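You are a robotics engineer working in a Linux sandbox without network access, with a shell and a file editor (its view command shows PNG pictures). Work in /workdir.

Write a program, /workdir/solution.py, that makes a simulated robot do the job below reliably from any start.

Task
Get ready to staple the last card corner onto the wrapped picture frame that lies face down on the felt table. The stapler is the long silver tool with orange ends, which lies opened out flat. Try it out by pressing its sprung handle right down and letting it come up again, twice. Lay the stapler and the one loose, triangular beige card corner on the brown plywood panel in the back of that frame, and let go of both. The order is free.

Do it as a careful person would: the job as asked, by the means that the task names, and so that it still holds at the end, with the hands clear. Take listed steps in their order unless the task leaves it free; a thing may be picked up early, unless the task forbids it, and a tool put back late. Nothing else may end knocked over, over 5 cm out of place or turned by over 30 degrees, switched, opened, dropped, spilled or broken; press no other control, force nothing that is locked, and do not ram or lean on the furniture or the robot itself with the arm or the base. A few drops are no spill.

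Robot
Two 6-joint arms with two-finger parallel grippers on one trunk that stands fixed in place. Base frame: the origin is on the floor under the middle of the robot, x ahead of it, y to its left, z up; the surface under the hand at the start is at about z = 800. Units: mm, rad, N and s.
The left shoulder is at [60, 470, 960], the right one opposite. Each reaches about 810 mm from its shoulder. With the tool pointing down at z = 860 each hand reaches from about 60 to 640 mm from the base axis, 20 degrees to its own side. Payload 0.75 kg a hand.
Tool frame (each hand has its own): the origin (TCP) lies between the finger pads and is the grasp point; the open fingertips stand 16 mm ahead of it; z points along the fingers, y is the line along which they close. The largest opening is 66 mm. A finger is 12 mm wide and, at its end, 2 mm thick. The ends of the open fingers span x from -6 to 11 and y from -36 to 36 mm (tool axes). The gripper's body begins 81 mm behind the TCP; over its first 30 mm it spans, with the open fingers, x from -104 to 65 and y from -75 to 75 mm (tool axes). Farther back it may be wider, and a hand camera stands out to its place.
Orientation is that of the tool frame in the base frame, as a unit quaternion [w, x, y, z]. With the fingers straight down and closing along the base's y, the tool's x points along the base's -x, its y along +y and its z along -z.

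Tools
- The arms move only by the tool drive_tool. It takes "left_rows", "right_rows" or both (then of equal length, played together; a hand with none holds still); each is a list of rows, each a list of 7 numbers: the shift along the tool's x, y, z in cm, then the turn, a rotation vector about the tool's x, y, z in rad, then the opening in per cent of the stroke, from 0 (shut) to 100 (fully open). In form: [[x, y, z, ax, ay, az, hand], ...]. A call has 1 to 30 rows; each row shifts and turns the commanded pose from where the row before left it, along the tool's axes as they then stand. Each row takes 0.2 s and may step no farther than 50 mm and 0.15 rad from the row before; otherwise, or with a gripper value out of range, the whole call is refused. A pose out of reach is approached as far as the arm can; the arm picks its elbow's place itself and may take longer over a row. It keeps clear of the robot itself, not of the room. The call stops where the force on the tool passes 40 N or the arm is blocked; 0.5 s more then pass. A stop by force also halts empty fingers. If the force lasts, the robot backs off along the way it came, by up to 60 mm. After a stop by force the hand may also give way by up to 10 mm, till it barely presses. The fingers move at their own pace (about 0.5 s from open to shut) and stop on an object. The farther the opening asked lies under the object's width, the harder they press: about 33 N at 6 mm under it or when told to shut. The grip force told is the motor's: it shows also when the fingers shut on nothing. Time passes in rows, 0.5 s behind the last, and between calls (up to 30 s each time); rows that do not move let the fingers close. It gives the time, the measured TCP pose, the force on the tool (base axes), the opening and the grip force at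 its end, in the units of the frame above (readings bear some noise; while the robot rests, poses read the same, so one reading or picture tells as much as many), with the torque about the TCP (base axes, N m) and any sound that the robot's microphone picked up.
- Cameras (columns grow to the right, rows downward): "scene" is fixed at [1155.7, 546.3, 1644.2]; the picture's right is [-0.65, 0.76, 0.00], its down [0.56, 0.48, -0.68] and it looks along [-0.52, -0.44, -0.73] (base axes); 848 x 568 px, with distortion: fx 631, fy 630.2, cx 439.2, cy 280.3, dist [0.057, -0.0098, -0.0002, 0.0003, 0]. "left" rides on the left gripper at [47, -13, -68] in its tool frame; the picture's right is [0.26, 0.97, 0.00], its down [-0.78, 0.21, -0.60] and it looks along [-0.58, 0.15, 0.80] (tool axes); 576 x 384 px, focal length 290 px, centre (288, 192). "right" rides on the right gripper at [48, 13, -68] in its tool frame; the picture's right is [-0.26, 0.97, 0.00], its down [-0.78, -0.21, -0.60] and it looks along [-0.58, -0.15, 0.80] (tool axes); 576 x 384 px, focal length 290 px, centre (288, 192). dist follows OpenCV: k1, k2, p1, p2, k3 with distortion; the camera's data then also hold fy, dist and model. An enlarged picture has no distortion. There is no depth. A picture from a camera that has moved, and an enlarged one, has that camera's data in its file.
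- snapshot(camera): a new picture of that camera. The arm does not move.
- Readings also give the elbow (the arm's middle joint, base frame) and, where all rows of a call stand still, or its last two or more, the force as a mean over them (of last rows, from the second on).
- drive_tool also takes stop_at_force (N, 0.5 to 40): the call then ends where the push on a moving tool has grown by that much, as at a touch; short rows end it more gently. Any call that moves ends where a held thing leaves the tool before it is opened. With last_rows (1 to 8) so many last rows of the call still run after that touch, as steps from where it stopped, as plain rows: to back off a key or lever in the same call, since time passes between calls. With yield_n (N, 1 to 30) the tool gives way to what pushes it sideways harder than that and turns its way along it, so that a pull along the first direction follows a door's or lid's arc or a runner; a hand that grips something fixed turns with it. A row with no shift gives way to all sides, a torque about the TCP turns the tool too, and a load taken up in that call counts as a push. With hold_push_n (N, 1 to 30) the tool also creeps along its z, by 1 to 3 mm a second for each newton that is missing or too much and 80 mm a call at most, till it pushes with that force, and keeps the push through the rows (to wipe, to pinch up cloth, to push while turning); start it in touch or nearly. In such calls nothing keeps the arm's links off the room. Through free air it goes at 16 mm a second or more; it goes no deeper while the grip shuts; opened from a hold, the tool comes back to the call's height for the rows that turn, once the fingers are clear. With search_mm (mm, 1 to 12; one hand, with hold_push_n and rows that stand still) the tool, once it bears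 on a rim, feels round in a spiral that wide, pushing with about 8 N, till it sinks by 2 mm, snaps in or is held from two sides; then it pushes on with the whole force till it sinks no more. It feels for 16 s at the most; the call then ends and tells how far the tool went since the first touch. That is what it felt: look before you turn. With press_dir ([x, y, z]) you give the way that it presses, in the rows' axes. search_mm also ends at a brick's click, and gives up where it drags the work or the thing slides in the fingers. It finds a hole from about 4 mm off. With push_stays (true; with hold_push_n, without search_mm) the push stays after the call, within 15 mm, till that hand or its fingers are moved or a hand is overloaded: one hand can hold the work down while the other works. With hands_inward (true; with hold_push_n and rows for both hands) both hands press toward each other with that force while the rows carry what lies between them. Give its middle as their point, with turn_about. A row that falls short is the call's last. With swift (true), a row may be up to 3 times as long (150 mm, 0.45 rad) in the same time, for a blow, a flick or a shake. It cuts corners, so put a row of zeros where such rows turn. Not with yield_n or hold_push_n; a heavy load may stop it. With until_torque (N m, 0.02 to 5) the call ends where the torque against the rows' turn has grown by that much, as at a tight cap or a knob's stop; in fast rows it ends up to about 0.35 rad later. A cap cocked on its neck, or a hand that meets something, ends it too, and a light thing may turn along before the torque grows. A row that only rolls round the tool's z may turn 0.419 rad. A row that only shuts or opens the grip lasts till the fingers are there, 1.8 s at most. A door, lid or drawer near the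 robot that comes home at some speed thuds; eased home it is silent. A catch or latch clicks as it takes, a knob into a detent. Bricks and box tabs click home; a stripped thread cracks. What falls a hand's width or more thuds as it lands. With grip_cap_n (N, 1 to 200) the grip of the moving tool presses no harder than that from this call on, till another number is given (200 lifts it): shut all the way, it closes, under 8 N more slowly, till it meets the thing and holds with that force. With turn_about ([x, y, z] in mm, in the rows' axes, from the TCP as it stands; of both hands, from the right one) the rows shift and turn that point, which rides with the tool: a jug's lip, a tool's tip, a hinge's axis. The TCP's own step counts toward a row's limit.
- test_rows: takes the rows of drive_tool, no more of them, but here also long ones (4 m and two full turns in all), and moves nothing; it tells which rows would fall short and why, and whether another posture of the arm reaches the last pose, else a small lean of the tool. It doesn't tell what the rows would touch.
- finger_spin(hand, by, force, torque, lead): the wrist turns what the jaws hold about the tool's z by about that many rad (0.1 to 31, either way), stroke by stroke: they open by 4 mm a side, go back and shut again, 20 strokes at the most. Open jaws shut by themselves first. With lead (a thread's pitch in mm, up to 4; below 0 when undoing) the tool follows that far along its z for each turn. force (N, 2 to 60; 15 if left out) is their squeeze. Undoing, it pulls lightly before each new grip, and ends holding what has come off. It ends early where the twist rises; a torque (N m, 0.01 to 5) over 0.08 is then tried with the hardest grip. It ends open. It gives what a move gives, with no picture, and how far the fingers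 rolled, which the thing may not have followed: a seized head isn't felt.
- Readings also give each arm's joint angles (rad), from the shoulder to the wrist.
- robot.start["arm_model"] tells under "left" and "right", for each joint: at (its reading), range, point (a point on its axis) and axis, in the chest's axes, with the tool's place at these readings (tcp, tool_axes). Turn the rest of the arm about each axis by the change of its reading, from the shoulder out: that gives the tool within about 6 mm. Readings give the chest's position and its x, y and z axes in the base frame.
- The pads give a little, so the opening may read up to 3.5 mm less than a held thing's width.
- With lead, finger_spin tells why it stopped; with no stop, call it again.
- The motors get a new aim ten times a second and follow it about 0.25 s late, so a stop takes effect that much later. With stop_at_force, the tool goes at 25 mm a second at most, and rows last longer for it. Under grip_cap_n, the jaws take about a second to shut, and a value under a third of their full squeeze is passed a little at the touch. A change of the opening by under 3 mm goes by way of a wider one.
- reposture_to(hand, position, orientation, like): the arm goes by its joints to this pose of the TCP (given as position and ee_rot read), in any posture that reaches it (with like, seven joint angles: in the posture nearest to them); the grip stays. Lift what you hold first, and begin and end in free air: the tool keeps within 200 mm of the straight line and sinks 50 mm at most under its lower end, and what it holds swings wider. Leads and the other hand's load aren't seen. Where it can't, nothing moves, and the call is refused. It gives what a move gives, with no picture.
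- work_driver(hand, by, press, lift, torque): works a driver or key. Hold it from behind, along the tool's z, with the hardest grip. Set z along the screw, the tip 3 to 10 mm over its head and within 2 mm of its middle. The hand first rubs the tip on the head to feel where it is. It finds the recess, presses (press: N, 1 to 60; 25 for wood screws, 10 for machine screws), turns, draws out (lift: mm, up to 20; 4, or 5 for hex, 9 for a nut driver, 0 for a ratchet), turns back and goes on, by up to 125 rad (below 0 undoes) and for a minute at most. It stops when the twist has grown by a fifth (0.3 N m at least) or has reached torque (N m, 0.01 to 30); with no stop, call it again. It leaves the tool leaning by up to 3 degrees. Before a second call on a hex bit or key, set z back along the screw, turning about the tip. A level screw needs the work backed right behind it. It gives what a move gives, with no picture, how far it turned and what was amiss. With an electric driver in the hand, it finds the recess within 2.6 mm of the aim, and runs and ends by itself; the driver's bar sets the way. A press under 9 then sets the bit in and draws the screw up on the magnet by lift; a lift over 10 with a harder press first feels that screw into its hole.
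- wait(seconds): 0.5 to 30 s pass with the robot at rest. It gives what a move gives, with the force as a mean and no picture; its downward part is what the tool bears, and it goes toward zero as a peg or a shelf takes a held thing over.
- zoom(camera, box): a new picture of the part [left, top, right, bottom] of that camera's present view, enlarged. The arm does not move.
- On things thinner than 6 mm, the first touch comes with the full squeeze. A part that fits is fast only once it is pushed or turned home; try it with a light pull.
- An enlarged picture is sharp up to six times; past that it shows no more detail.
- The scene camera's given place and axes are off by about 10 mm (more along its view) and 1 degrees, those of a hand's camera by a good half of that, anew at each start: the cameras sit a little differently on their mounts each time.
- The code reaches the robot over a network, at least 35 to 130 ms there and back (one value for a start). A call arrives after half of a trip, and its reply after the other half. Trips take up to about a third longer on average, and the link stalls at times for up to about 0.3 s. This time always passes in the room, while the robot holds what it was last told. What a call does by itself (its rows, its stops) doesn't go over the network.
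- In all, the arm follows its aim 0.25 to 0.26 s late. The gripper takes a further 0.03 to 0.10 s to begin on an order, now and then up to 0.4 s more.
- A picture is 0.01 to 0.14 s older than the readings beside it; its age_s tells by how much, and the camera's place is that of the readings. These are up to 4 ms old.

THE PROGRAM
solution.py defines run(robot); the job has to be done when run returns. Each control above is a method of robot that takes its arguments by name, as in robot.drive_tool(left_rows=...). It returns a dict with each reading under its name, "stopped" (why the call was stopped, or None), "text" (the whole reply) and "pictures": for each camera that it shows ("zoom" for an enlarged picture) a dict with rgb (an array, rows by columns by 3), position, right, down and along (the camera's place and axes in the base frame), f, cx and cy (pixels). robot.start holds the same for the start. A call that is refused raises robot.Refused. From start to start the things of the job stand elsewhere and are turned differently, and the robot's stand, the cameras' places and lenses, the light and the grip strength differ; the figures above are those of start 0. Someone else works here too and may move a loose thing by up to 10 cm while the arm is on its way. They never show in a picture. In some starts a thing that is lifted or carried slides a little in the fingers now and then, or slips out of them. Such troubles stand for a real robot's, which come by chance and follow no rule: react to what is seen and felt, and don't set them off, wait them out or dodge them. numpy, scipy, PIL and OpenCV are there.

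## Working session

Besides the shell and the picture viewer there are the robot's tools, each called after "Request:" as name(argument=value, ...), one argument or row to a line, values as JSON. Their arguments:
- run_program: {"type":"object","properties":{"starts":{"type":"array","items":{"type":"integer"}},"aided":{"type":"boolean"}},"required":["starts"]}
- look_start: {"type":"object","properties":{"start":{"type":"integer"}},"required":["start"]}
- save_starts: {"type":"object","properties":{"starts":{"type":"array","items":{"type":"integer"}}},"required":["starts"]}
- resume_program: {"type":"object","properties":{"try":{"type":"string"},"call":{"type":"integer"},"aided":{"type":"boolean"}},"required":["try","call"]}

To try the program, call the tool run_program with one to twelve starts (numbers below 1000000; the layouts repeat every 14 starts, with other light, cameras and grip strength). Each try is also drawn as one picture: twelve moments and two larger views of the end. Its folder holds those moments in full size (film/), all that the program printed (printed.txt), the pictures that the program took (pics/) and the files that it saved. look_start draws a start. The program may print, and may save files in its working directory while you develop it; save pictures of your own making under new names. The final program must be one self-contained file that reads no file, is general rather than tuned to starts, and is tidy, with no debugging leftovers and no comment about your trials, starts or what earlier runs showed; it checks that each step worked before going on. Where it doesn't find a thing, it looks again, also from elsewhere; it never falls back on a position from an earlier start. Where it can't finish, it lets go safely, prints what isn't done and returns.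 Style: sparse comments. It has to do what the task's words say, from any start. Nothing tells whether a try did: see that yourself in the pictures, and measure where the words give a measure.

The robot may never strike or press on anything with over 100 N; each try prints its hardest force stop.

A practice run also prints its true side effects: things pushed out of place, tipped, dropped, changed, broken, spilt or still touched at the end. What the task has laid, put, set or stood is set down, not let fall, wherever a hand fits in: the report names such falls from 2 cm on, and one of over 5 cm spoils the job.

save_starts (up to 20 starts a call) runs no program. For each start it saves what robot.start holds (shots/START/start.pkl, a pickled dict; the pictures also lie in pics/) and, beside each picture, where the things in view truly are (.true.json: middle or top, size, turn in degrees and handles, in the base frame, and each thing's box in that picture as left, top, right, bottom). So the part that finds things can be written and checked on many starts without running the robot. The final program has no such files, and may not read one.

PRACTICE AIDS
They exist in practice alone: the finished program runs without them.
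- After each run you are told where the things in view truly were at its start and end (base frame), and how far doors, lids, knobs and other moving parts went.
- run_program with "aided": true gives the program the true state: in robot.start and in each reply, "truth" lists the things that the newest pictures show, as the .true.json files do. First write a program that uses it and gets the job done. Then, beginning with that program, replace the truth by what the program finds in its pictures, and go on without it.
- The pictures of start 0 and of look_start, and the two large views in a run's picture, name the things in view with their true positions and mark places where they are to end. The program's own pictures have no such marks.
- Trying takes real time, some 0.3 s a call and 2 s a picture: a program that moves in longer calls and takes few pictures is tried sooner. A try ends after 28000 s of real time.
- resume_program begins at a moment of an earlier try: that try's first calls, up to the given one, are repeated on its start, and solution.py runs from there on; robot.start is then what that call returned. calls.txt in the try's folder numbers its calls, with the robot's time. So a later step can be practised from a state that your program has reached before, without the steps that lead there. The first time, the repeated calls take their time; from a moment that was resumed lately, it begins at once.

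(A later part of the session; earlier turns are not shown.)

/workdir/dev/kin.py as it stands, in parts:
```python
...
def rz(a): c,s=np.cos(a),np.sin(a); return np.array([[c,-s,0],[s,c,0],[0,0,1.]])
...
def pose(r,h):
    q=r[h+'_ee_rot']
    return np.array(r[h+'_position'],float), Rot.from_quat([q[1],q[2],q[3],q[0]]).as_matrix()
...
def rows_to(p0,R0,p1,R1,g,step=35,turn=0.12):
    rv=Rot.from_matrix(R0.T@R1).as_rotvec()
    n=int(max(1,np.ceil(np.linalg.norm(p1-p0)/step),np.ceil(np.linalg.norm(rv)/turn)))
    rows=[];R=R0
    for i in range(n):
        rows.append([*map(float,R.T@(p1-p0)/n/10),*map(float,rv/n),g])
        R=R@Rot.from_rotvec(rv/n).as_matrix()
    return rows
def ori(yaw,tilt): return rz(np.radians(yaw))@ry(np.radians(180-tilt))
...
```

```bash
cd /workdir; D=$(ls -d runs/* | tail -1); cut -c1-170 $D/printed.txt | sed 's/  */ /g' | head -56; cat > dev/mont.py <<'EOF'
import cv2,sys,numpy as np
def mont(ims,out,cols=3,w=576):
    h=int(w*2/3)
    ims=[cv2.resize(cv2.imread(i) if isinstance(i,str) else i,(w,h),interpolation=cv2.INTER_AREA) for i in ims]
    while len(ims)%cols: ims.append(np.zeros_like(ims[0]))
    cv2.imwrite(out,np.vstack([np.hstack(ims[i:i+cols]) for i in range(0,len(ims),cols)]))
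if __name__=='__main__':
    mont(sys.argv[3:],'/workdir/tmp/a.png',int(sys.argv[1]),int(sys.argv[2]))
EOF
python3 - <<EOF
import cv2,glob,numpy as np,sys
sys.path.insert(0,'dev')
from mont import mont
mont([(255*(cv2.imread(f)/255)**0.5).astype(np.uint8) for f in sorted(glob.glob('$D/pics/*zoom.png'))],'tmp/a.png',2,660)
EOF
```

```text
go [520. 330. 950.] [ 3.2 -2.4 6.3] [-0.3 -0.5 -0.2] [ 1.6 0. -18.4 3.2 11.6 -0.5] [1.1, -1.2, 5.7] [0.17, 0.34, -0.05] 4.5 None
wait [520. 330. 950.] [ 3.3 -1.8 5.3] [-0.4 -0.4 -0.2] [ -2.4 0. -15.4 14.2 6.6 -14.5] [-0.1, -1.3, 6.0] [0.19, 0.35, -0.07] 6.2 None
wait [520. 330. 950.] [ 3.2 -1.6 4.8] [-0.4 -0.4 -0.2] [ -2.4 0. -15.4 14.2 6.6 -14.5] [-0.2, -0.4, 6.4] [0.13, 0.32, -0.05] 7.8 None
wait [520. 330. 950.] [ 2.9 -1.8 4.3] [-0.4 -0.3 -0.2] [ -2.4 2. -13.4 14.2 6.6 -14.5] [-0.8, -1.0, 4.0] [0.14, 0.29, -0.02] 9.4 None
go [520. 330. 950.] [ 2.9 -1.8 4.1] [-0.5 -0.3 -0.3] [ -2.4 2. -13.4 14.2 6.6 -14.5] [-1.4, -0.4, 3.9] [0.12, 0.26, -0.01] 10.2 None
go [520. 330. 950.] [ 2.9 -1.7 3.9] [-0.5 -0.3 -0.3] [ -2.4 2. -13.4 14.2 6.6 -14.5] [-1.0, -1.3, 4.2] [0.1, 0.27, -0.02] 11.1 None
go [520. 330. 880.] [ 4. -1.2 6.7] [-0.5 -0.5 -0.1] [ -3.4 -4.7 -15.7 20.3 10.1 -20.7] [1.7, -0.4, 5.8] [0.14, 0.3, -0.05] 12.1 None
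wait [520. 330. 880.] [ 3.4 -1.1 4.6] [-0.5 -0.4 -0.2] [ -3.4 -1.7 -10.7 20.3 4.1 -20.7] [0.9, -1.0, 6.5] [0.15, 0.36, -0.1] 13.9 None
wait [520. 330. 880.] [ 3.1 -1.1 4.1] [-0.5 -0.4 -0.2] [ -3.4 -1.7 -10.7 20.3 4.1 -20.7] [0.3, -0.3, 4.6] [0.11, 0.31, -0.08] 15.5 None
go [520. 330. 877.] [ 3.1 -1.2 6.3] [-0.5 -0.5 -0.1] [ -3.4 -5.7 -11.7 21.5 8.1 -23.7] [1.8, -1.9, 5.9] [0.2, 0.36, -0.11] 16.3 None
go [520. 330. 874.] [ 2.8 -1.1 6. ] [-0.5 -0.5 -0.1] [ -3.4 -8.7 -7.6 23.6 5. -25.7] [3.4, -1.5, 6.9] [0.16, 0.38, -0.05] 17.1 None
go [520. 330. 877.] [ 2.2 -1. 2.5] [-0.5 -0.4 -0.2] [ -3.4 -0.7 -4.7 25.5 -1.9 -27.7] [1.5, -1.1, 1.4] [-0.07, -0.38, 0.08] 18.0 None
go [520. 330. 880.] [ 0.4 -0.8 -1.6] [-0.4 0.2 -0.4] [ -3.4 5.3 -1.7 25.3 -0.9 -27.7] [-0.1, 0.2, -1.6] [-0.16, -0.34, 0.05] 18.8 None
go [520. 330. 883.] [-1. 0.1 -5.5] [-0.3 0.6 -0. ] [ -3.4 11.2 1.4 22. -0.9 -20.5] [0.0, 1.3, -3.9] [-0.14, -0.35, 0.04] 19.6 None
go [520. 330. 886.] [-2.3 0.2 -9.3] [-0.1 1.1 -0.2] [ -3.4 17. 4.7 23.6 -0.9 -22.3] [0.2, 0.8, -6.6] [-0.13, -0.32, 0.05] 20.5 None
go [520. 330. 889.] [ -3.6 0.8 -13. ] [-0. 1.6 -0.2] [ -3.4 22.7 6. 23.2 0.1 -23.1] [-0.9, 1.2, -8.5] [-0.16, -0.3, 0.02] 21.3 None
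go [520. 330. 892.] [ -4.3 1. -16. ] [ 0.1 1.9 -0.1] [ -3.4 26.4 9.4 20.7 -2. -20.7] [1.3, 1.1, -9.7] [-0.15, -0.36, 0.07] 22.1 None
go [520. 330. 895.] [ -3.3 0.6 -15.4] [ 0.1 1.9 -0.2] [ -2.4 28.9 3.9 19.2 -0. -19.4] [1.3, -0.5, -9.6] [-0.11, -0.31, 0.09] 23.0 None
go [517. 330. 895.] [ 0.6 0.1 -10.4] [ 0. 1.3 -0.1] [ -4.6 26.8 -8.1 19. 5.3 -18.8] [14.9, -3.6, -5.6] [0.0, 0.09, 0.01] 23.8 None
go [514. 330. 895.] [ 0.7 0.4 -10.6] [ 0.1 1.5 -0.2] [ -4.8 28.7 -11.1 19.9 8.5 -20.3] [15.9, -3.8, -4.4] [0.01, 0.32, 0.0] 24.6 None
go [511. 330. 895.] [ 0.1 -0.3 -10.9] [ 0.1 1.5 -0.2] [ -4.1 28.6 -9. 17.9 8.7 -17. ] [16.4, -3.3, -4.1] [0.07, 0.45, -0.03] 25.5 None
go [508. 330. 895.] [ 0.1 0.6 -11.7] [ 0.1 1.5 -0.2] [ -6.4 29.4 -8.9 20. 5.8 -20.7] [16.2, -3.6, -3.0] [0.12, 0.38, -0.03] 26.3 None
go [511. 330. 895.] [ -3.3 0.6 -11.6] [ 0.1 1.5 -0.2] [ -2.1 21.6 5. 17.9 1.7 -19. ] [5.1, -1.5, -7.0] [0.05, -0.05, -0.02] 27.1 None
go [514. 330. 895.] [-3.8 -0.2 -8.5] [-0. 1.3 -0.3] [ -1.8 13.7 6.9 19.9 2.5 -20.3] [-4.9, 0.3, -7.2] [0.0, -0.34, 0.0] 27.9 None
go [517. 330. 895.] [-2.6 -1.2 -3.7] [-0.2 0.6 -0.3] [ 0.4 3.8 4.9 18. 2.3 -16.8] [-7.2, 2.6, -3.0] [-0.09, -0.34, 0.05] 28.8 None
go [520. 330. 895.] [-1.9 -2.3 0.1] [-0.3 0.3 -0.2] [ 2.6 -4.1 3.9 16.2 3. -15.4] [-10.3, 2.1, -1.4] [-0.03, -0.34, 0.0] 29.6 None
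go [523. 330. 895.] [-2.7 -1.1 2.5] [-0.4 -0.1 -0.3] [ -0.2 -10. 8.1 17.4 0.6 -17. ] [-13.5, 2.2, -0.5] [0.01, -0.36, 0.01] 30.4 None
go [520. 333. 895.] [ 0.8 -2.9 2.6] [-0.4 -0.1 -0.3] [ 2.2 0.2 -7.5 15.4 5.7 -12.9] [2.4, -1.3, 1.1] [-0.01, -0.1, -0.01] 31.3 None
go [520. 336. 895.] [ 0.5 -2.9 1.1] [-0.4 0.1 -0.3] [ 2.8 2.4 -5.9 15.7 6.2 -14.4] [7.0, -3.0, 2.1] [0.07, 0.07, -0.03] 32.1 None
go [520. 339. 895.] [ 0. -2.7 0.2] [-0.2 0.2 -0.4] [ 1.4 2.5 -6.1 15.8 6.7 -15.8] [7.5, -3.1, 2.2] [0.11, 0.22, -0.02] 33.0 None
go [520. 342. 895.] [-0.1 -3.3 -0.7] [-0.3 0.4 -0.4] [ 4.1 4.6 -5.3 15. 7.1 -13.2] [6.1, -2.3, 1.1] [0.12, 0.2, -0.05] 33.8 None
go [520. 339. 895.] [-0.2 0. -0.9] [-0.4 0.3 -0.3] [ -3.6 2.5 -2.1 22.8 6.7 -23.8] [6.3, -0.1, 0.3] [0.01, 0.15, -0.01] 34.6 None
go [520. 336. 895.] [-0.9 1.1 -0.9] [-0.3 0.4 -0.1] [ -6.2 0.4 1.1 20.7 6.2 -23.4] [-0.2, 1.3, 0.5] [-0.05, 0.16, 0.03] 35.5 None
go [520. 333. 895.] [-1.6 1. -0.9] [-0.3 0.4 -0. ] [ -4.8 -1.8 4.5 20.4 5.7 -21.9] [-3.9, 2.7, -0.3] [0.01, 0.17, 0.03] 36.3 None
go [520. 330. 895.] [-1.9 2.3 -1. ] [-0.3 0.4 -0. ] [ -7.4 -4.1 5.9 24.2 5. -26.4] [-8.0, 3.3, -0.4] [0.02, 0.1, -0.01] 37.1 None
go [520. 327. 895.] [-2.4 2.3 -0.7] [-0.3 0.4 -0.1] [ -7.9 -4.4 7.5 22.8 4.2 -26.7] [-9.1, 3.0, 1.3] [0.01, 0.34, 0.04] 38.0 None
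go [520. 330. 850.] [ 1.4 -1.6 9. ] [-0.6 -0.5 -0.4] [ -2.4 -17.6 -4.6 27.1 12.5 -30. ] [2.6, -3.0, 6.6] [0.07, 0.32, -0.07] 39.0 None
go [520. 330. 830.] [ 3.6 -1.4 8.3] [-0.6 -0.5 -0.5] [ -3.4 -12.3 -11.3 34.8 13.6 -39.6] [1.7, -1.6, 5.4] [0.1, 0.34, -0.08] 39.8 None
go [520. 330. 820.] [ 4.1 -1.1 7.6] [-0.5 -0.5 -0.1] [ -3.4 -10.3 -12.5 31.8 12.4 -33.2] [1.5, -0.5, 6.4] [0.12, 0.38, -0.11] 40.7 None
go [520. 330. 815.] [ 4. -1. 7.2] [-0.5 -0.5 -0.2] [ -3.4 -10.5 -10.2 34.1 12.2 -36.2] [2.2, -0.2, 6.8] [0.11, 0.38, -0.05] 41.5 None
go [520. 330. 810.] [ 3.8 -1.2 7.9] [-0.6 -0.5 -0. ] [ -2.4 -11.8 -10.7 27.3 11.8 -26.2] [3.2, -0.4, 7.5] [0.1, 0.43, -0.09] 42.3 None
go [520. 330. 805.] [ 3.1 -1.6 8.1] [-0.6 -0.7 -0.2] [ -2.4 -14.4 -7.8 37.2 11.3 -39.8] [1.2, 0.3, 9.2] [0.1, 0.39, -0.11] 43.1 None
go [520. 330. 800.] [ 3.5 -1.8 13. ] [-0.8 -1. -0.1] [ -2.4 -27. -5.7 31.6 13.6 -30. ] [-3.3, 1.5, 14.9] [0.16, 0.42, -0.08] 44.0 None
go [520. 330. 795.] [ 5.1 -2.3 18. ] [-0.9 -1.6 -0.1] [ -2.4 -37.9 -4.2 35.1 12.7 -33.3] [-13.0, 5.0, 24.5] [0.18, 0.48, -0.07] 44.8 None
go [520. 330. 790.] [ 6.4 -3.2 22.9] [-1.1 -2. -0.1] [ -2.4 -46.8 -2.5 40.4 13.7 -38.4] [-14.5, 5.6, 28.2] [0.14, 0.55, -0.06] 45.6 None
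go [520. 330. 785.] [ 6.9 -5.2 28.3] [-1.4 -2.3 -0.3] [ 1.6 -59.9 -2.6 51. 19.5 -48.7] [-2.3, 0.1, -0.8] [-0.07, -0.29, 0.14] 46.8 stopped in row 1 (left hand): the 
go [520. 330. 780.] [ 7.3 -5.1 33.2] [-1.5 -2.4 -0.2] [ 1.6 -72.2 -2.3 35. 29.1 -30.5] [-12.3, 1.6, 6.9] [0.11, 0.37, -0.13] 47.6 None
go [520. 330. 790.] [ 6.9 -4.7 23.1] [-1.3 -2.2 -0.4] [ -0.4 -45.8 -4.5 61.4 10.7 -59.4] [3.0, -2.3, -4.9] [-0.12, -0.5, 0.14] 48.5 None
go [520. 330. 800.] [ 3.7 -2.7 14.6] [-1.1 -1. -0.4] [ -2.4 -30. -3.7 63.6 13.6 -63. ] [7.3, -3.1, -10.6] [-0.09, -0.35, 0.11] 49.3 None
go [520. 330. 810.] [ 3. -2.6 13.9] [-1.1 -1. -0.4] [ -2.4 -29.8 -1.7 59.3 11.8 -60.2] [6.4, -2.0, -10.0] [-0.09, -0.32, 0.12] 50.1 None
go [520. 330. 820.] [ 1.7 -1.7 14.3] [-1. -1. -0.3] [ -2.4 -33.3 -0.5 43.8 13.4 -44.2] [4.0, -0.8, -10.3] [-0.06, -0.33, 0.1] 51.0 None
go [520. 330. 830.] [ 0.4 -1.4 13.5] [-1. -1. -0.3] [ -2.4 -33.3 3.7 43.8 12.6 -41.6] [1.1, 0.1, -9.9] [-0.09, -0.32, 0.07] 51.8 None
go [520. 330. 900.] [-1.7 -1.7 12.5] [-1. -1. -0.3] [ -2.4 -31.9 5. 28.5 8.8 -24.9] [0.6, -1.4, -10.1] [-0.13, -0.26, 0.05] 52.8 None
go [520. 330. 900.] [ 1.3 0.2 31.9] [-1.5 -3.2 0.1] [ -5.4 -69.8 4.2 10. 4. -7.4] [-16.3, 5.3, -2.8] [-0.06, -0.23, -0.01] 54.4 None
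go [520. 330. 850.] [ 5.1 -0.5 36.4] [-1.5 -3.3 0.2] [ -5.4 -74.4 -2.2 9. 12. -7.4] [2.7, 0.2, 5.6] [0.15, 0.3, -0.04] 55.5 None
go [520. 330. 830.] [ 6.9 -1.4 37. ] [-1.5 -3.3 0.2] [ -5.4 -74. -5.3 9. 14.7 -7.4] [2.2, 0.7, 5.4] [0.19, 0.28, -0.02] 56.3 None
```

View /workdir/tmp/a.png

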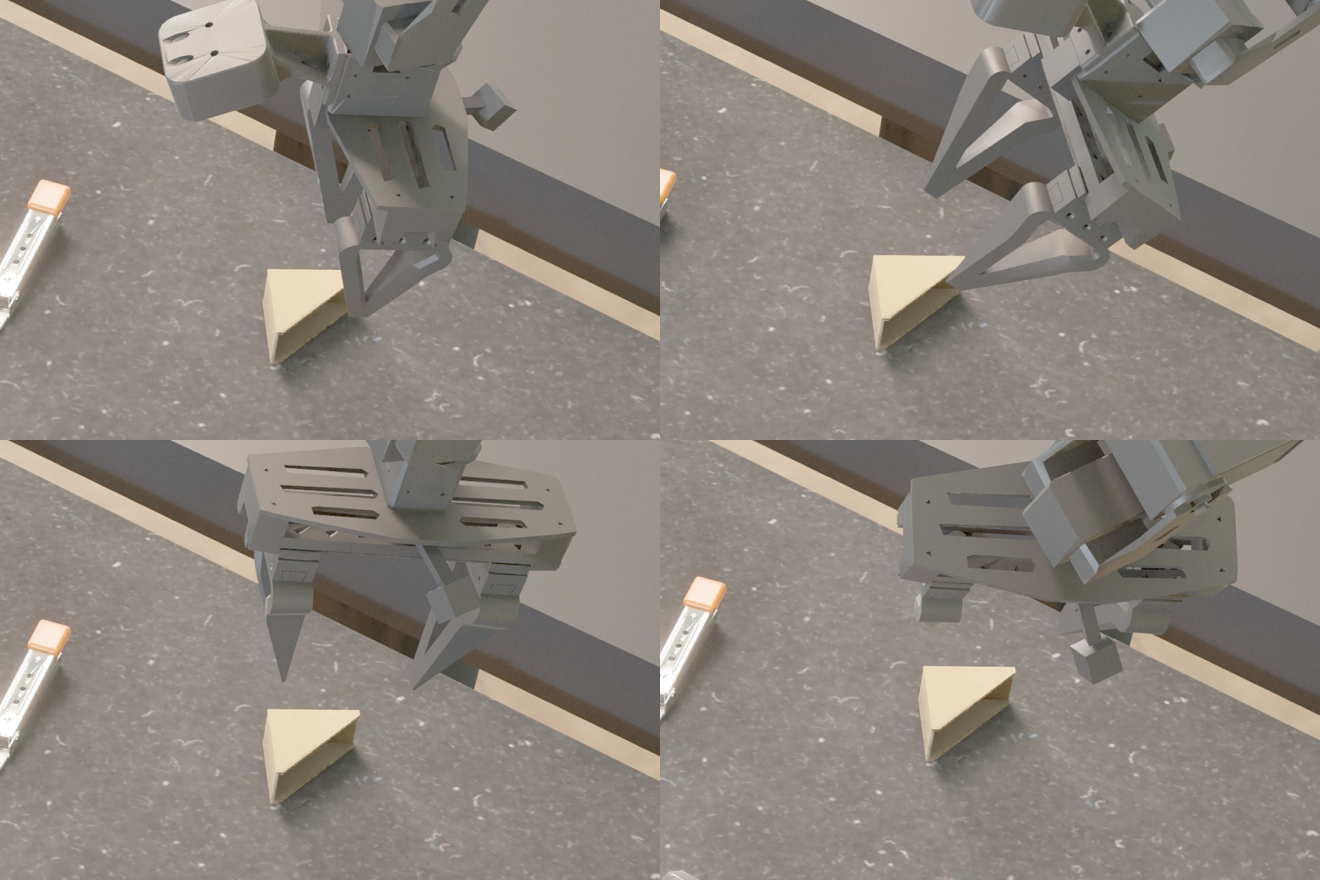

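```bash
cd /workdir; cat dev/kin.py > solution.py; cat >> solution.py <<'EOF'
np.set_printoptions(precision=1,suppress=True,linewidth=200)
def run(robot):
    r=robot.start
    tr=r['truth']; T={t['name']:t for t in (tr if isinstance(tr,list) else tr['things'])}
    p,R=pose(r,'right')
    r=robot.drive_tool(right_rows=rows_to(p,R,np.array([300,-400,1060.]),ori(0,0),100))
    p,R=pose(r,'left');log=[('truth',T)]
    def go(t,o,g=100,**k):
        nonlocal p,R
        t=np.array(t,float)
        while np.linalg.norm(t-o[:,2]*L3-[60,470,960])>598:
            d=t[:2]-[60,470]; t[:2]-=2*d/np.linalg.norm(d)
        r=robot.drive_tool(left_rows=rows_to(p,R,t,o,g,turn=0.14)+[[0,0,0,0,0,0,g]]*2,**k);p,R=t,o
        log.append(('go',p.copy(),R.copy(),{k:v for k,v in r.items() if k not in('pictures','truth')}))
        return r
    def snap(tag):
        r=robot.snapshot(camera='left');log.append((tag,r['pictures']['left'],r.get('truth'),[l for l in log if l[0]=='go'][-1][3]))
    cam=robot.start['pictures']['scene']
    def zoom(tag,P,w):
        c=np.array(P)-cam['position'];u=cam['cx']+cam['f']*(c@cam['right'])/(c@cam['along']);v=cam['cy']+cam['f']*(c@cam['down'])/(c@cam['along'])
        r=robot.zoom(camera='scene',box=[u-w,v-w/1.5,u+w,v+w/1.5]);log.append((tag,r['pictures']['zoom'],r.get('truth')))
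    fy=T['frame back']['top'][1]-285
    go([600,230+fy,980],ori(5,5));snap('panel')
    r=robot.zoom(camera='left',box=[0,0,576,384]);log.append(('panelz',r['pictures']['zoom']))
    go([600,230+fy,980],ori(5,5),40);snap('panel')
    go([600,230+fy,980],ori(5,5),0);snap('panel')
    go([690,250+fy,900],ori(5,30));snap('panel')
    zoom('zs',T['stapler handle']['pivot'],85);zoom('zc',T['card corner']['centre'],60)
    r=robot.snapshot(camera='scene');log.append(('scene',r['pictures']['scene'],r.get('truth')))
    go([600,330+fy,900],ori(-10,33));snap('panel')
    def heading(P,a):
        rad=np.degrees(np.arctan2(P[1]-470,P[0]-60)); return rad+(a-rad+90)%180-90
    P=np.array(T['stapler handle']['pivot']);h=heading(P,T['stapler']['yaw']);u=rz(np.radians(h))[:,0]
    go(P-75*u+[0,0,85],ori(h,15));snap('st')
    go(P-70*u+[0,0,65],ori(h,33));snap('st')
    P=np.array(T['stapler handle']['handles'][0])
    go(P-10*u+[0,0,55],ori(h,10),20);snap('cap')
    P=np.array(T['card corner']['centre']);h=heading(P,T['card corner']['yaw']-45);u=rz(np.radians(h))[:,0]
    go(P-50*u+[0,0,100],ori(h,10));snap('card')
    go(P-40*u+[0,0,55],ori(h,25));snap('card')
    pickle.dump(log,open('log.pkl','wb'))
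EOF
```

```text
(no output)
```

Request:
run_program(
  starts=[1,2,3,4,5,6,7,9],
  aided=true,
)

```text
start 1: the program ran to its end; ended at 26 s after 25 calls; force stops 0; side effects: none; picture: runs/004_start1/film.png
truly, at the start (base frame, mm): stapler handle middle [374.0, 139.0, 822.0], turned to -0.0 degrees (shut 0.0, open 8.0); stapler middle [391.0, 148.0, 805.0], turned -154.0 degrees; frame back top [860.0, 285.0, 821.0], turned -73.0 degrees; card corner middle [327.0, -37.0, 813.0], turned 121.0 degrees; stapler base middle [477.0, 190.0, 802.0], turned to 0.0 degrees (shut 170.0, open 0.0); cardboard strip middle [549.0, -165.0, 801.0], turned -90.0 degrees; screwdriver middle [579.0, 136.0, 812.0], turned 3.0 degrees; screwdriver shaft middle [578.0, 190.0, 811.0], turned 3.0 degrees; picture hanger middle [580.0, -299.0, 807.0], turned 30.0 degrees; cardboard strip middle [720.0, -93.0, 801.0], turned -90.0 degrees; hanging cord middle [522.0, -367.0, 802.0]
truly, at the end (base frame, mm): stapler handle middle [374.0, 139.0, 822.0], turned to -0.0 degrees (shut 0.0, open 8.0); stapler middle [391.0, 148.0, 805.0], turned -154.0 degrees; frame back top [860.0, 285.0, 821.0], turned -73.0 degrees; card corner middle [327.0, -37.0, 813.0], turned 121.0 degrees; stapler base middle [477.0, 190.0, 802.0], turned to 0.0 degrees (shut 170.0, open 0.0); cardboard strip middle [549.0, -165.0, 801.0], turned -90.0 degrees; screwdriver middle [579.0, 136.0, 812.0], turned 3.0 degrees; screwdriver shaft middle [578.0, 190.0, 811.0], turned 3.0 degrees; hanging cord middle [522.0, -367.0, 802.0]; picture hanger middle [580.0, -299.0, 807.0], turned 30.0 degrees; picture hanger middle [591.0, -357.0, 807.0], turned -15.0 degrees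; cardboard strip middle [720.0, -93.0, 801.0], turned -90.0 degrees; screw tin middle [608.0, -442.0, 807.0], turned -90.0 degrees
truly, parts that move: stapler handle turns from 0 (shut) to 8 (open) degrees: -0 at the start, -0 to -0 on the way, -0 at the end; stapler base turns from 170 (shut) to 0 (open) degrees: 0 at the start, 0 to 0 on the way, 0 at the end

start 2: the program ran to its end; ended at 22 s after 25 calls; force stops 0; side effects: none; picture: runs/004_start2/film.png
truly, at the start (base frame, mm): stapler handle middle [446.0, 52.0, 822.0], turned to -0.0 degrees (shut 0.0, open 8.0); stapler middle [447.0, 71.0, 805.0], turned -93.0 degrees; frame back top [860.0, 285.0, 821.0], turned -73.0 degrees; card corner middle [380.0, 96.0, 813.0], turned 172.0 degrees; stapler base middle [452.0, 166.0, 802.0], turned to 0.0 degrees (shut 170.0, open 0.0); cardboard strip middle [549.0, -165.0, 801.0], turned -90.0 degrees; screwdriver shaft middle [578.0, 191.0, 811.0], turned 3.0 degrees; screwdriver middle [579.0, 136.0, 812.0], turned 3.0 degrees; picture hanger middle [580.0, -299.0, 807.0], turned 30.0 degrees; hanging cord middle [522.0, -367.0, 802.0]; picture hanger middle [591.0, -357.0, 807.0], turned -15.0 degrees; cardboard strip middle [720.0, -93.0, 801.0], turned -90.0 degrees
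truly, at the end (base frame, mm): stapler handle middle [446.0, 52.0, 822.0], turned to -0.0 degrees (shut 0.0, open 8.0); stapler middle [447.0, 71.0, 805.0], turned -93.0 degrees; frame back top [860.0, 285.0, 821.0], turned -73.0 degrees; card corner middle [380.0, 96.0, 813.0], turned 172.0 degrees; stapler base middle [452.0, 166.0, 802.0], turned to 0.0 degrees (shut 170.0, open 0.0); screwdriver middle [579.0, 136.0, 812.0], turned 3.0 degrees; screwdriver shaft middle [578.0, 191.0, 811.0], turned 3.0 degrees; hanging cord middle [522.0, -367.0, 802.0]; cardboard strip middle [549.0, -165.0, 801.0], turned -90.0 degrees; picture hanger middle [591.0, -357.0, 807.0], turned -15.0 degrees; wood screw middle [602.0, -427.0, 806.0], turned -50.0 degrees; wood screw middle [596.0, -448.0, 806.0], turned 25.0 degrees; picture hanger middle [580.0, -299.0, 807.0], turned 30.0 degrees; screw tin middle [608.0, -442.0, 807.0], turned -90.0 degrees; wood screw middle [613.0, -430.0, 806.0], turned 102.0 degrees; wood screw middle [620.0, -460.0, 806.0], turned -179.0 degrees
truly, parts that move: stapler handle turns from 0 (shut) to 8 (open) degrees: -0 at the start, -0 to -0 on the way, -0 at the end; stapler base turns from 170 (shut) to 0 (open) degrees: 0 at the start, 0 to 0 on the way, 0 at the end

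start 3: the program ran to its end; ended at 23 s after 25 calls; force stops 0; side effects: none; picture: runs/004_start3/film.png
truly, at the start (base frame, mm): stapler handle middle [408.0, 92.0, 822.0], turned to -0.0 degrees (shut 0.0, open 8.0); stapler middle [422.0, 80.0, 805.0], turned 137.0 degrees; frame back top [860.0, 285.0, 821.0], turned -73.0 degrees; card corner middle [312.0, 29.0, 813.0], turned 170.0 degrees; stapler base middle [491.0, 14.0, 802.0], turned to 0.0 degrees (shut 170.0, open 0.0); cardboard strip middle [549.0, -165.0, 801.0], turned -90.0 degrees; screwdriver middle [579.0, 136.0, 812.0], turned 3.0 degrees; screwdriver shaft middle [578.0, 190.0, 811.0], turned 3.0 degrees; picture hanger middle [580.0, -299.0, 807.0], turned 30.0 degrees; hanging cord middle [522.0, -367.0, 802.0]; cardboard strip middle [720.0, -93.0, 801.0], turned -90.0 degrees; picture hanger middle [591.0, -357.0, 807.0], turned -15.0 degrees
truly, at the end (base frame, mm): stapler handle middle [408.0, 92.0, 822.0], turned to -0.0 degrees (shut 0.0, open 8.0); stapler middle [422.0, 80.0, 805.0], turned 137.0 degrees; frame back top [860.0, 285.0, 821.0], turned -73.0 degrees; card corner middle [312.0, 29.0, 813.0], turned 170.0 degrees; stapler base middle [491.0, 14.0, 802.0], turned to 0.0 degrees (shut 170.0, open 0.0); screwdriver middle [579.0, 136.0, 812.0], turned 3.0 degrees; screwdriver shaft middle [578.0, 190.0, 811.0], turned 3.0 degrees; hanging cord middle [522.0, -367.0, 802.0]; cardboard strip middle [549.0, -165.0, 801.0], turned -90.0 degrees; wood screw middle [602.0, -427.0, 806.0], turned -50.0 degrees; picture hanger middle [591.0, -357.0, 807.0], turned -15.0 degrees; picture hanger middle [580.0, -299.0, 807.0], turned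 30.0 degrees; screw tin middle [608.0, -442.0, 807.0], turned -90.0 degrees; wood screw middle [613.0, -430.0, 806.0], turned 102.0 degrees; wood screw middle [620.0, -460.0, 806.0], turned -179.0 degrees
truly, parts that move: stapler handle turns from 0 (shut) to 8 (open) degrees: -0 at the start, -0 to -0 on the way, -0 at the end; stapler base turns from 170 (shut) to 0 (open) degrees: 0 at the start, 0 to 0 on the way, 0 at the end

start 4: the program ran to its end; ended at 24 s after 25 calls; force stops 0; side effects: none; picture: runs/004_start4/film.png
truly, at the start (base frame, mm): stapler handle middle [401.0, -45.0, 822.0], turned to -0.0 degrees (shut 0.0, open 8.0); stapler middle [419.0, -41.0, 805.0], turned -168.0 degrees; frame back top [860.0, 285.0, 821.0], turned -73.0 degrees; card corner middle [267.0, -26.0, 813.0], turned -177.0 degrees; screwdriver middle [579.0, 136.0, 812.0], turned 3.0 degrees; screwdriver shaft middle [578.0, 190.0, 811.0], turned 3.0 degrees; stapler base middle [512.0, -22.0, 802.0], turned to 0.0 degrees (shut 170.0, open 0.0); cardboard strip middle [549.0, -165.0, 801.0], turned -90.0 degrees
truly, at the end (base frame, mm): stapler handle middle [401.0, -45.0, 822.0], turned to -0.0 degrees (shut 0.0, open 8.0); stapler middle [419.0, -41.0, 805.0], turned -168.0 degrees; frame back top [860.0, 285.0, 821.0], turned -73.0 degrees; card corner middle [267.0, -26.0, 813.0], turned -177.0 degrees; stapler base middle [512.0, -22.0, 802.0], turned to 0.0 degrees (shut 170.0, open 0.0); hanging cord middle [522.0, -367.0, 802.0]; cardboard strip middle [549.0, -165.0, 801.0], turned -90.0 degrees; screwdriver middle [579.0, 136.0, 812.0], turned 3.0 degrees; picture hanger middle [591.0, -357.0, 807.0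], turned -15.0 degrees; picture hanger middle [580.0, -299.0, 807.0], turned 30.0 degrees; screwdriver shaft middle [578.0, 190.0, 811.0], turned 3.0 degrees; screw tin middle [608.0, -442.0, 807.0], turned -90.0 degrees
truly, parts that move: stapler handle turns from 0 (shut) to 8 (open) degrees: -0 at the start, -0 to -0 on the way, -0 at the end; stapler base turns from 170 (shut) to 0 (open) degrees: 0 at the start, 0 to 0 on the way, 0 at the end

start 5: the program ran to its end; ended at 23 s after 25 calls; force stops 0; side effects: none; picture: runs/004_start5/film.png
truly, at the start (base frame, mm): stapler handle middle [382.0, 24.0, 822.0], turned to -0.0 degrees (shut 0.0, open 8.0); stapler middle [382.0, 43.0, 805.0], turned -92.0 degrees; frame back top [860.0, 335.0, 821.0], turned -73.0 degrees; card corner middle [297.0, 186.0, 813.0], turned -44.0 degrees; stapler base middle [386.0, 139.0, 802.0], turned to 0.0 degrees (shut 170.0, open 0.0); cardboard strip middle [549.0, -115.0, 801.0], turned -90.0 degrees; screwdriver shaft middle [578.0, 241.0, 811.0], turned 3.0 degrees; picture hanger middle [580.0, -249.0, 807.0], turned 30.0 degrees; screwdriver middle [579.0, 186.0, 812.0], turned 3.0 degrees; hanging cord middle [522.0, -317.0, 802.0]; picture hanger middle [591.0, -307.0, 807.0], turned -15.0 degrees; cardboard strip middle [720.0, -43.0, 801.0], turned -90.0 degrees
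truly, at the end (base frame, mm): stapler handle middle [305.0, 43.0, 822.0], turned to -0.0 degrees (shut 0.0, open 8.0); stapler middle [315.0, 58.0, 805.0], turned -122.0 degrees; frame back top [860.0, 335.0, 821.0], turned -73.0 degrees; card corner middle [297.0, 186.0, 813.0], turned -44.0 degrees; stapler base middle [366.0, 139.0, 802.0], turned to 0.0 degrees (shut 170.0, open 0.0); screwdriver shaft middle [578.0, 241.0, 811.0], turned 3.0 degrees; screwdriver middle [579.0, 186.0, 812.0], turned 3.0 degrees; hanging cord middle [522.0, -317.0, 802.0]; screw tin middle [608.0, -392.0, 807.0], turned -90.0 degrees; picture hanger middle [591.0, -307.0, 807.0], turned -15.0 degrees; picture hanger middle [580.0, -249.0, 807.0], turned 30.0 degrees; cardboard strip middle [549.0, -115.0, 801.0], turned -90.0 degrees
truly, parts that move: stapler handle turns from 0 (shut) to 8 (open) degrees: -0 at the start, -0 to -0 on the way, -0 at the end; stapler base turns from 170 (shut) to 0 (open) degrees: 0 at the start, 0 to 0 on the way, 0 at the end

start 6: the program ran to its end; ended at 24 s after 25 calls; force stops 0; side effects: none; picture: runs/004_start6/film.png
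truly, at the start (base frame, mm): stapler handle middle [503.0, -53.0, 822.0], turned to -0.0 degrees (shut 0.0, open 8.0); stapler middle [486.0, -44.0, 805.0], turned -26.0 degrees; frame back top [860.0, 285.0, 821.0], turned -73.0 degrees; card corner middle [269.0, 199.0, 813.0], turned 1.0 degrees; stapler base middle [400.0, -2.0, 802.0], turned to 0.0 degrees (shut 170.0, open 0.0); screwdriver shaft middle [578.0, 190.0, 811.0], turned 3.0 degrees; cardboard strip middle [549.0, -165.0, 801.0], turned -90.0 degrees; screwdriver middle [579.0, 136.0, 812.0], turned 3.0 degrees; picture hanger middle [580.0, -299.0, 807.0], turned 30.0 degrees; hanging cord middle [522.0, -367.0, 802.0]; cardboard strip middle [720.0, -93.0, 801.0], turned -90.0 degrees; picture hanger middle [591.0, -357.0, 807.0], turned -15.0 degrees
truly, at the end (base frame, mm): stapler handle middle [503.0, -53.0, 822.0], turned to -0.0 degrees (shut 0.0, open 8.0); stapler middle [486.0, -44.0, 805.0], turned -26.0 degrees; frame back top [860.0, 285.0, 821.0], turned -73.0 degrees; card corner middle [269.0, 199.0, 813.0], turned 1.0 degrees; stapler base middle [400.0, -2.0, 802.0], turned to 0.0 degrees (shut 170.0, open 0.0); screwdriver shaft middle [578.0, 190.0, 811.0], turned 3.0 degrees; hanging cord middle [522.0, -367.0, 802.0]; screwdriver middle [579.0, 136.0, 812.0], turned 3.0 degrees; picture hanger middle [591.0, -357.0, 807.0], turned -15.0 degrees; wood screw middle [602.0, -427.0, 806.0], turned -50.0 degrees; wood screw middle [596.0, -448.0, 806.0], turned 25.0 degrees; picture hanger middle [580.0, -299.0, 807.0], turned 30.0 degrees; screw tin middle [608.0, -442.0, 807.0], turned -90.0 degrees; wood screw middle [613.0, -430.0, 806.0], turned 102.0 degrees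; wood screw middle [620.0, -460.0, 806.0], turned -179.0 degrees; cardboard strip middle [549.0, -165.0, 801.0], turned -90.0 degrees
truly, parts that move: stapler handle turns from 0 (shut) to 8 (open) degrees: -0 at the start, -0 to -0 on the way, -0 at the end; stapler base turns from 170 (shut) to 0 (open) degrees: 0 at the start, 0 to 0 on the way, 0 at the end

start 7: the program ran to its end; ended at 25 s after 25 calls; force stops 0; side effects: none; picture: runs/004_start7/film.png
truly, at the start (base frame, mm): stapler handle middle [481.0, -29.0, 822.0], turned to -0.0 degrees (shut 0.0, open 8.0); stapler middle [465.0, -19.0, 805.0], turned -32.0 degrees; frame back top [860.0, 285.0, 821.0], turned -73.0 degrees; card corner middle [339.0, -34.0, 813.0], turned -44.0 degrees; stapler base middle [384.0, 32.0, 802.0], turned to 0.0 degrees (shut 170.0, open 0.0); cardboard strip middle [549.0, -165.0, 801.0], turned -90.0 degrees; screwdriver middle [579.0, 136.0, 812.0], turned 3.0 degrees; screwdriver shaft middle [578.0, 191.0, 811.0], turned 3.0 degrees; picture hanger middle [580.0, -299.0, 807.0], turned 30.0 degrees; hanging cord middle [522.0, -367.0, 802.0]; cardboard strip middle [720.0, -93.0, 801.0], turned -90.0 degrees
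truly, at the end (base frame, mm): stapler handle middle [481.0, -29.0, 822.0], turned to -0.0 degrees (shut 0.0, open 8.0); stapler middle [465.0, -19.0, 805.0], turned -32.0 degrees; frame back top [860.0, 285.0, 821.0], turned -73.0 degrees; card corner middle [339.0, -34.0, 813.0], turned -44.0 degrees; stapler base middle [384.0, 32.0, 802.0], turned to 0.0 degrees (shut 170.0, open 0.0); screwdriver middle [579.0, 136.0, 812.0], turned 3.0 degrees; cardboard strip middle [549.0, -165.0, 801.0], turned -90.0 degrees; screwdriver shaft middle [578.0, 191.0, 811.0], turned 3.0 degrees; hanging cord middle [522.0, -367.0, 802.0]; picture hanger middle [591.0, -357.0, 807.0], turned -15.0 degrees; picture hanger middle [580.0, -299.0, 807.0], turned 30.0 degrees; cardboard strip middle [720.0, -93.0, 801.0], turned -90.0 degrees; screw tin middle [608.0, -442.0, 807.0], turned -90.0 degrees
truly, parts that move: stapler handle turns from 0 (shut) to 8 (open) degrees: -0 at the start, -0 to -0 on the way, -0 at the end; stapler base turns from 170 (shut) to 0 (open) degrees: 0 at the start, 0 to 0 on the way, 0 at the end

start 9: the program ran to its end; ended at 25 s after 25 calls; force stops 0; side effects: none; picture: runs/004_start9/film.png
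truly, at the start (base frame, mm): stapler handle middle [454.0, 118.0, 822.0], turned to -0.0 degrees (shut 0.0, open 8.0); stapler middle [445.0, 102.0, 805.0], turned 61.0 degrees; frame back top [860.0, 285.0, 821.0], turned -73.0 degrees; card corner middle [320.0, 47.0, 813.0], turned 45.0 degrees; stapler base middle [398.0, 19.0, 802.0], turned to 0.0 degrees (shut 170.0, open 0.0); cardboard strip middle [549.0, -165.0, 801.0], turned -90.0 degrees; screwdriver shaft middle [578.0, 190.0, 811.0], turned 3.0 degrees; screwdriver middle [579.0, 136.0, 812.0], turned 3.0 degrees; picture hanger middle [580.0, -299.0, 807.0], turned 30.0 degrees; hanging cord middle [522.0, -367.0, 802.0]; picture hanger middle [591.0, -357.0, 807.0], turned -15.0 degrees; cardboard strip middle [720.0, -93.0, 801.0], turned -90.0 degrees
truly, at the end (base frame, mm): stapler handle middle [454.0, 118.0, 822.0], turned to -0.0 degrees (shut 0.0, open 8.0); stapler middle [445.0, 102.0, 805.0], turned 61.0 degrees; frame back top [860.0, 285.0, 821.0], turned -73.0 degrees; card corner middle [320.0, 47.0, 813.0], turned 45.0 degrees; stapler base middle [398.0, 19.0, 802.0], turned to 0.0 degrees (shut 170.0, open 0.0); screwdriver middle [579.0, 136.0, 812.0], turned 3.0 degrees; screwdriver shaft middle [578.0, 190.0, 811.0], turned 3.0 degrees; hanging cord middle [522.0, -367.0, 802.0]; cardboard strip middle [549.0, -165.0, 801.0], turned -90.0 degrees; picture hanger middle [591.0, -357.0, 807.0], turned -15.0 degrees; picture hanger middle [580.0, -299.0, 807.0], turned 30.0 degrees; screw tin middle [608.0, -442.0, 807.0], turned -90.0 degrees
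truly, parts that move: stapler handle turns from 0 (shut) to 8 (open) degrees: -0 at the start, -0 to -0 on the way, -0 at the end; stapler base turns from 170 (shut) to 0 (open) degrees: 0 at the start, 0 to 0 on the way, 0 at the end
```

```bash
cd /workdir; python3 - <<'EOF'
import pickle,sys,cv2,numpy as np
sys.path.insert(0,'dev')
from mont import mont
ims=[]
L=pickle.load(open('runs/004_start3/log.pkl','rb'))
for l in L:
    if l[0] in('panel','panelz','st','cap','card'): ims.append(l[1]['rgb'][:,:,::-1]); print(l[0],l[1]['rgb'].shape,l[1]['f'])
L=pickle.load(open('runs/004_start5/log.pkl','rb'))
for l in L:
    if l[0] in('st','cap','card'): ims.append(l[1]['rgb'][:,:,::-1])
    if l[0] in('panel','st','cap','card','scene'): print(l[0],[(t['centre']) for t in l[2] if t['name']=='stapler'] if isinstance(l[2],list) else l[2].keys())
mont(ims,'tmp/a.png',4,430)
EOF
```

```text
panel (384, 576, 3) 289.6
panelz (384, 576, 3) 289.6
panel (384, 576, 3) 289.6
panel (384, 576, 3) 289.6
panel (384, 576, 3) 289.6
panel (384, 576, 3) 289.6
st (384, 576, 3) 289.6
st (384, 576, 3) 289.6
cap (384, 576, 3) 289.6
card (384, 576, 3) 289.6
card (384, 576, 3) 289.6
panel [[382.0, 43.0, 805.0]]
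panel [[382.0, 43.0, 805.0]]
panel [[382.0, 43.0, 805.0]]
panel [[382.0, 43.0, 805.0]]
scene [[382.0, 43.0, 805.0]]
panel [[382.0, 43.0, 805.0]]
st [[382.0, 43.0, 805.0]]
st [[382.0, 43.0, 805.0]]
cap [[315.0, 58.0, 805.0]]
card [[315.0, 58.0, 805.0]]
card [[315.0, 58.0, 805.0]]
```

View /workdir/tmp/a.png

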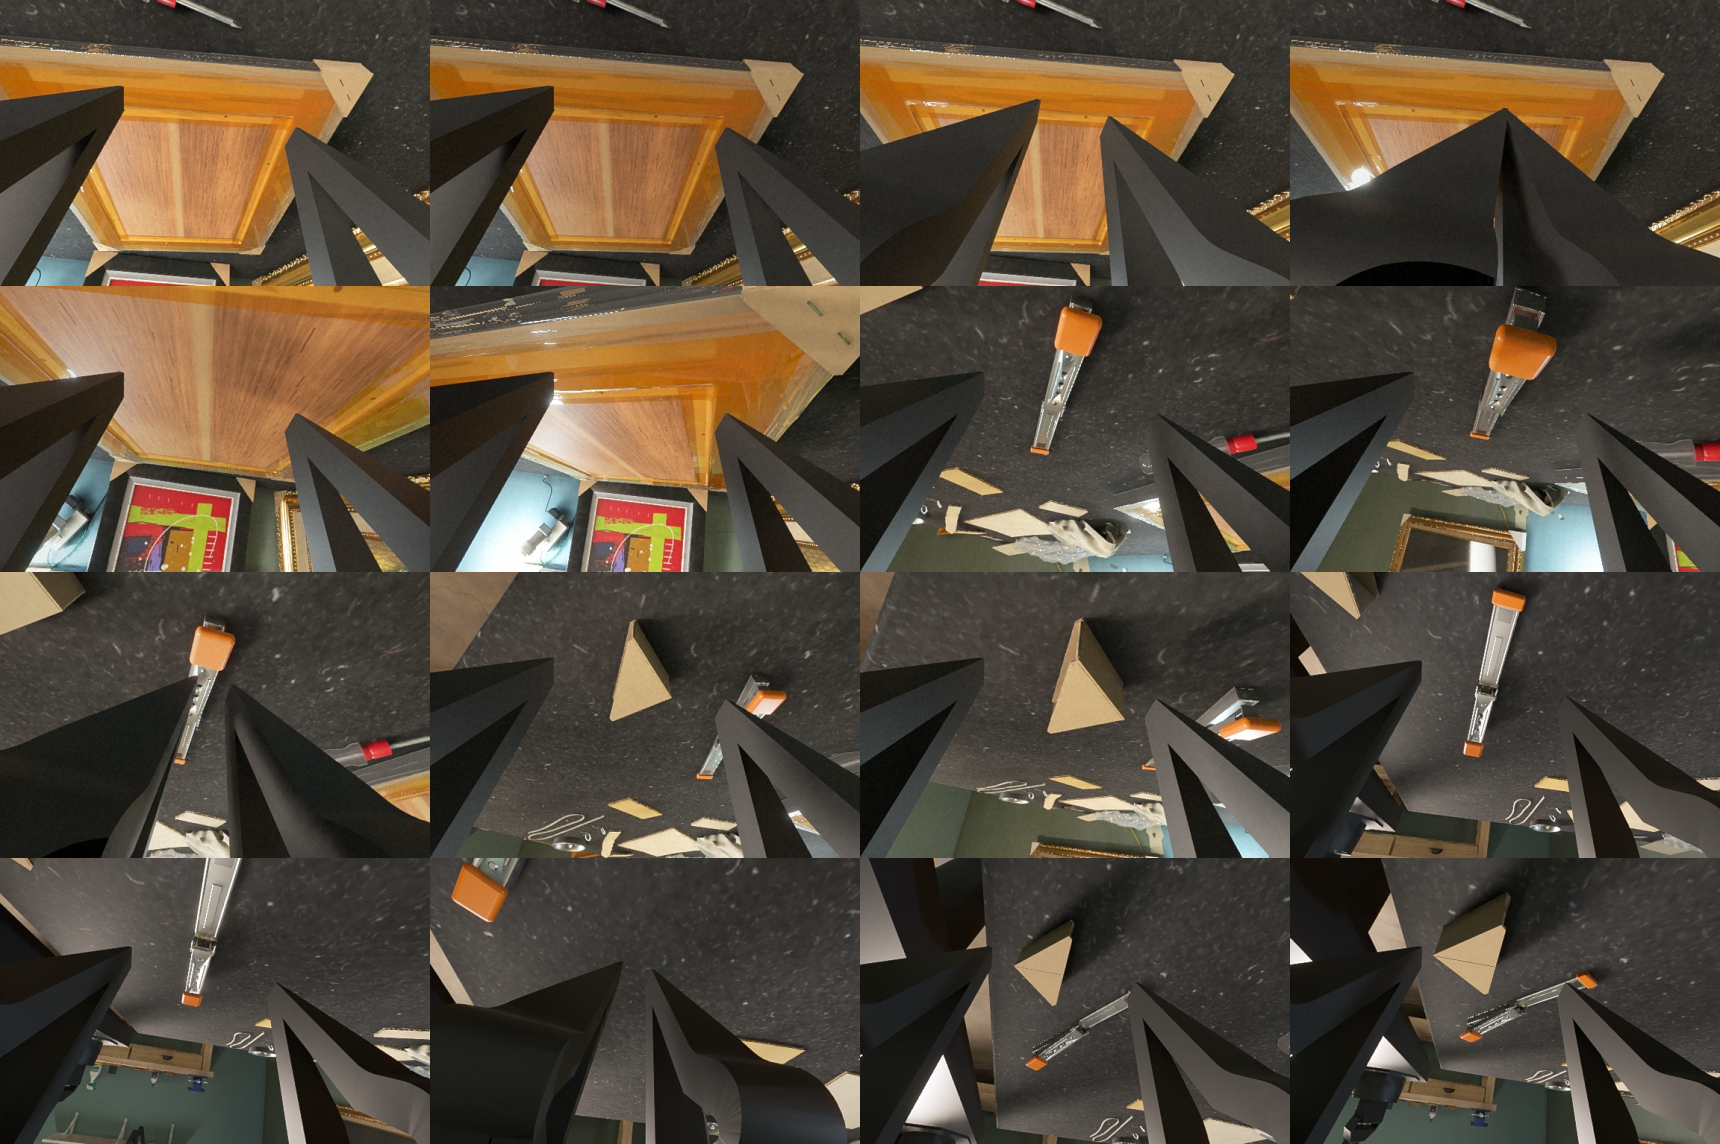

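```bash
cd /workdir; python3 - <<'EOF'
import pickle,sys,cv2,numpy as np
sys.path.insert(0,'dev')
from mont import mont
ims=[]
for s in (4,7,9):
    L=pickle.load(open(f'runs/004_start{s}/log.pkl','rb'))
    for l in L:
        if l[0]=='zs': ims.append(l[1]['rgb'][:,:,::-1])
        if l[0]=='zc': ims.append(l[1]['rgb'][:,:,::-1])
mont(ims,'tmp/a.png',2,800)
EOF
```

```text
(no output)
```

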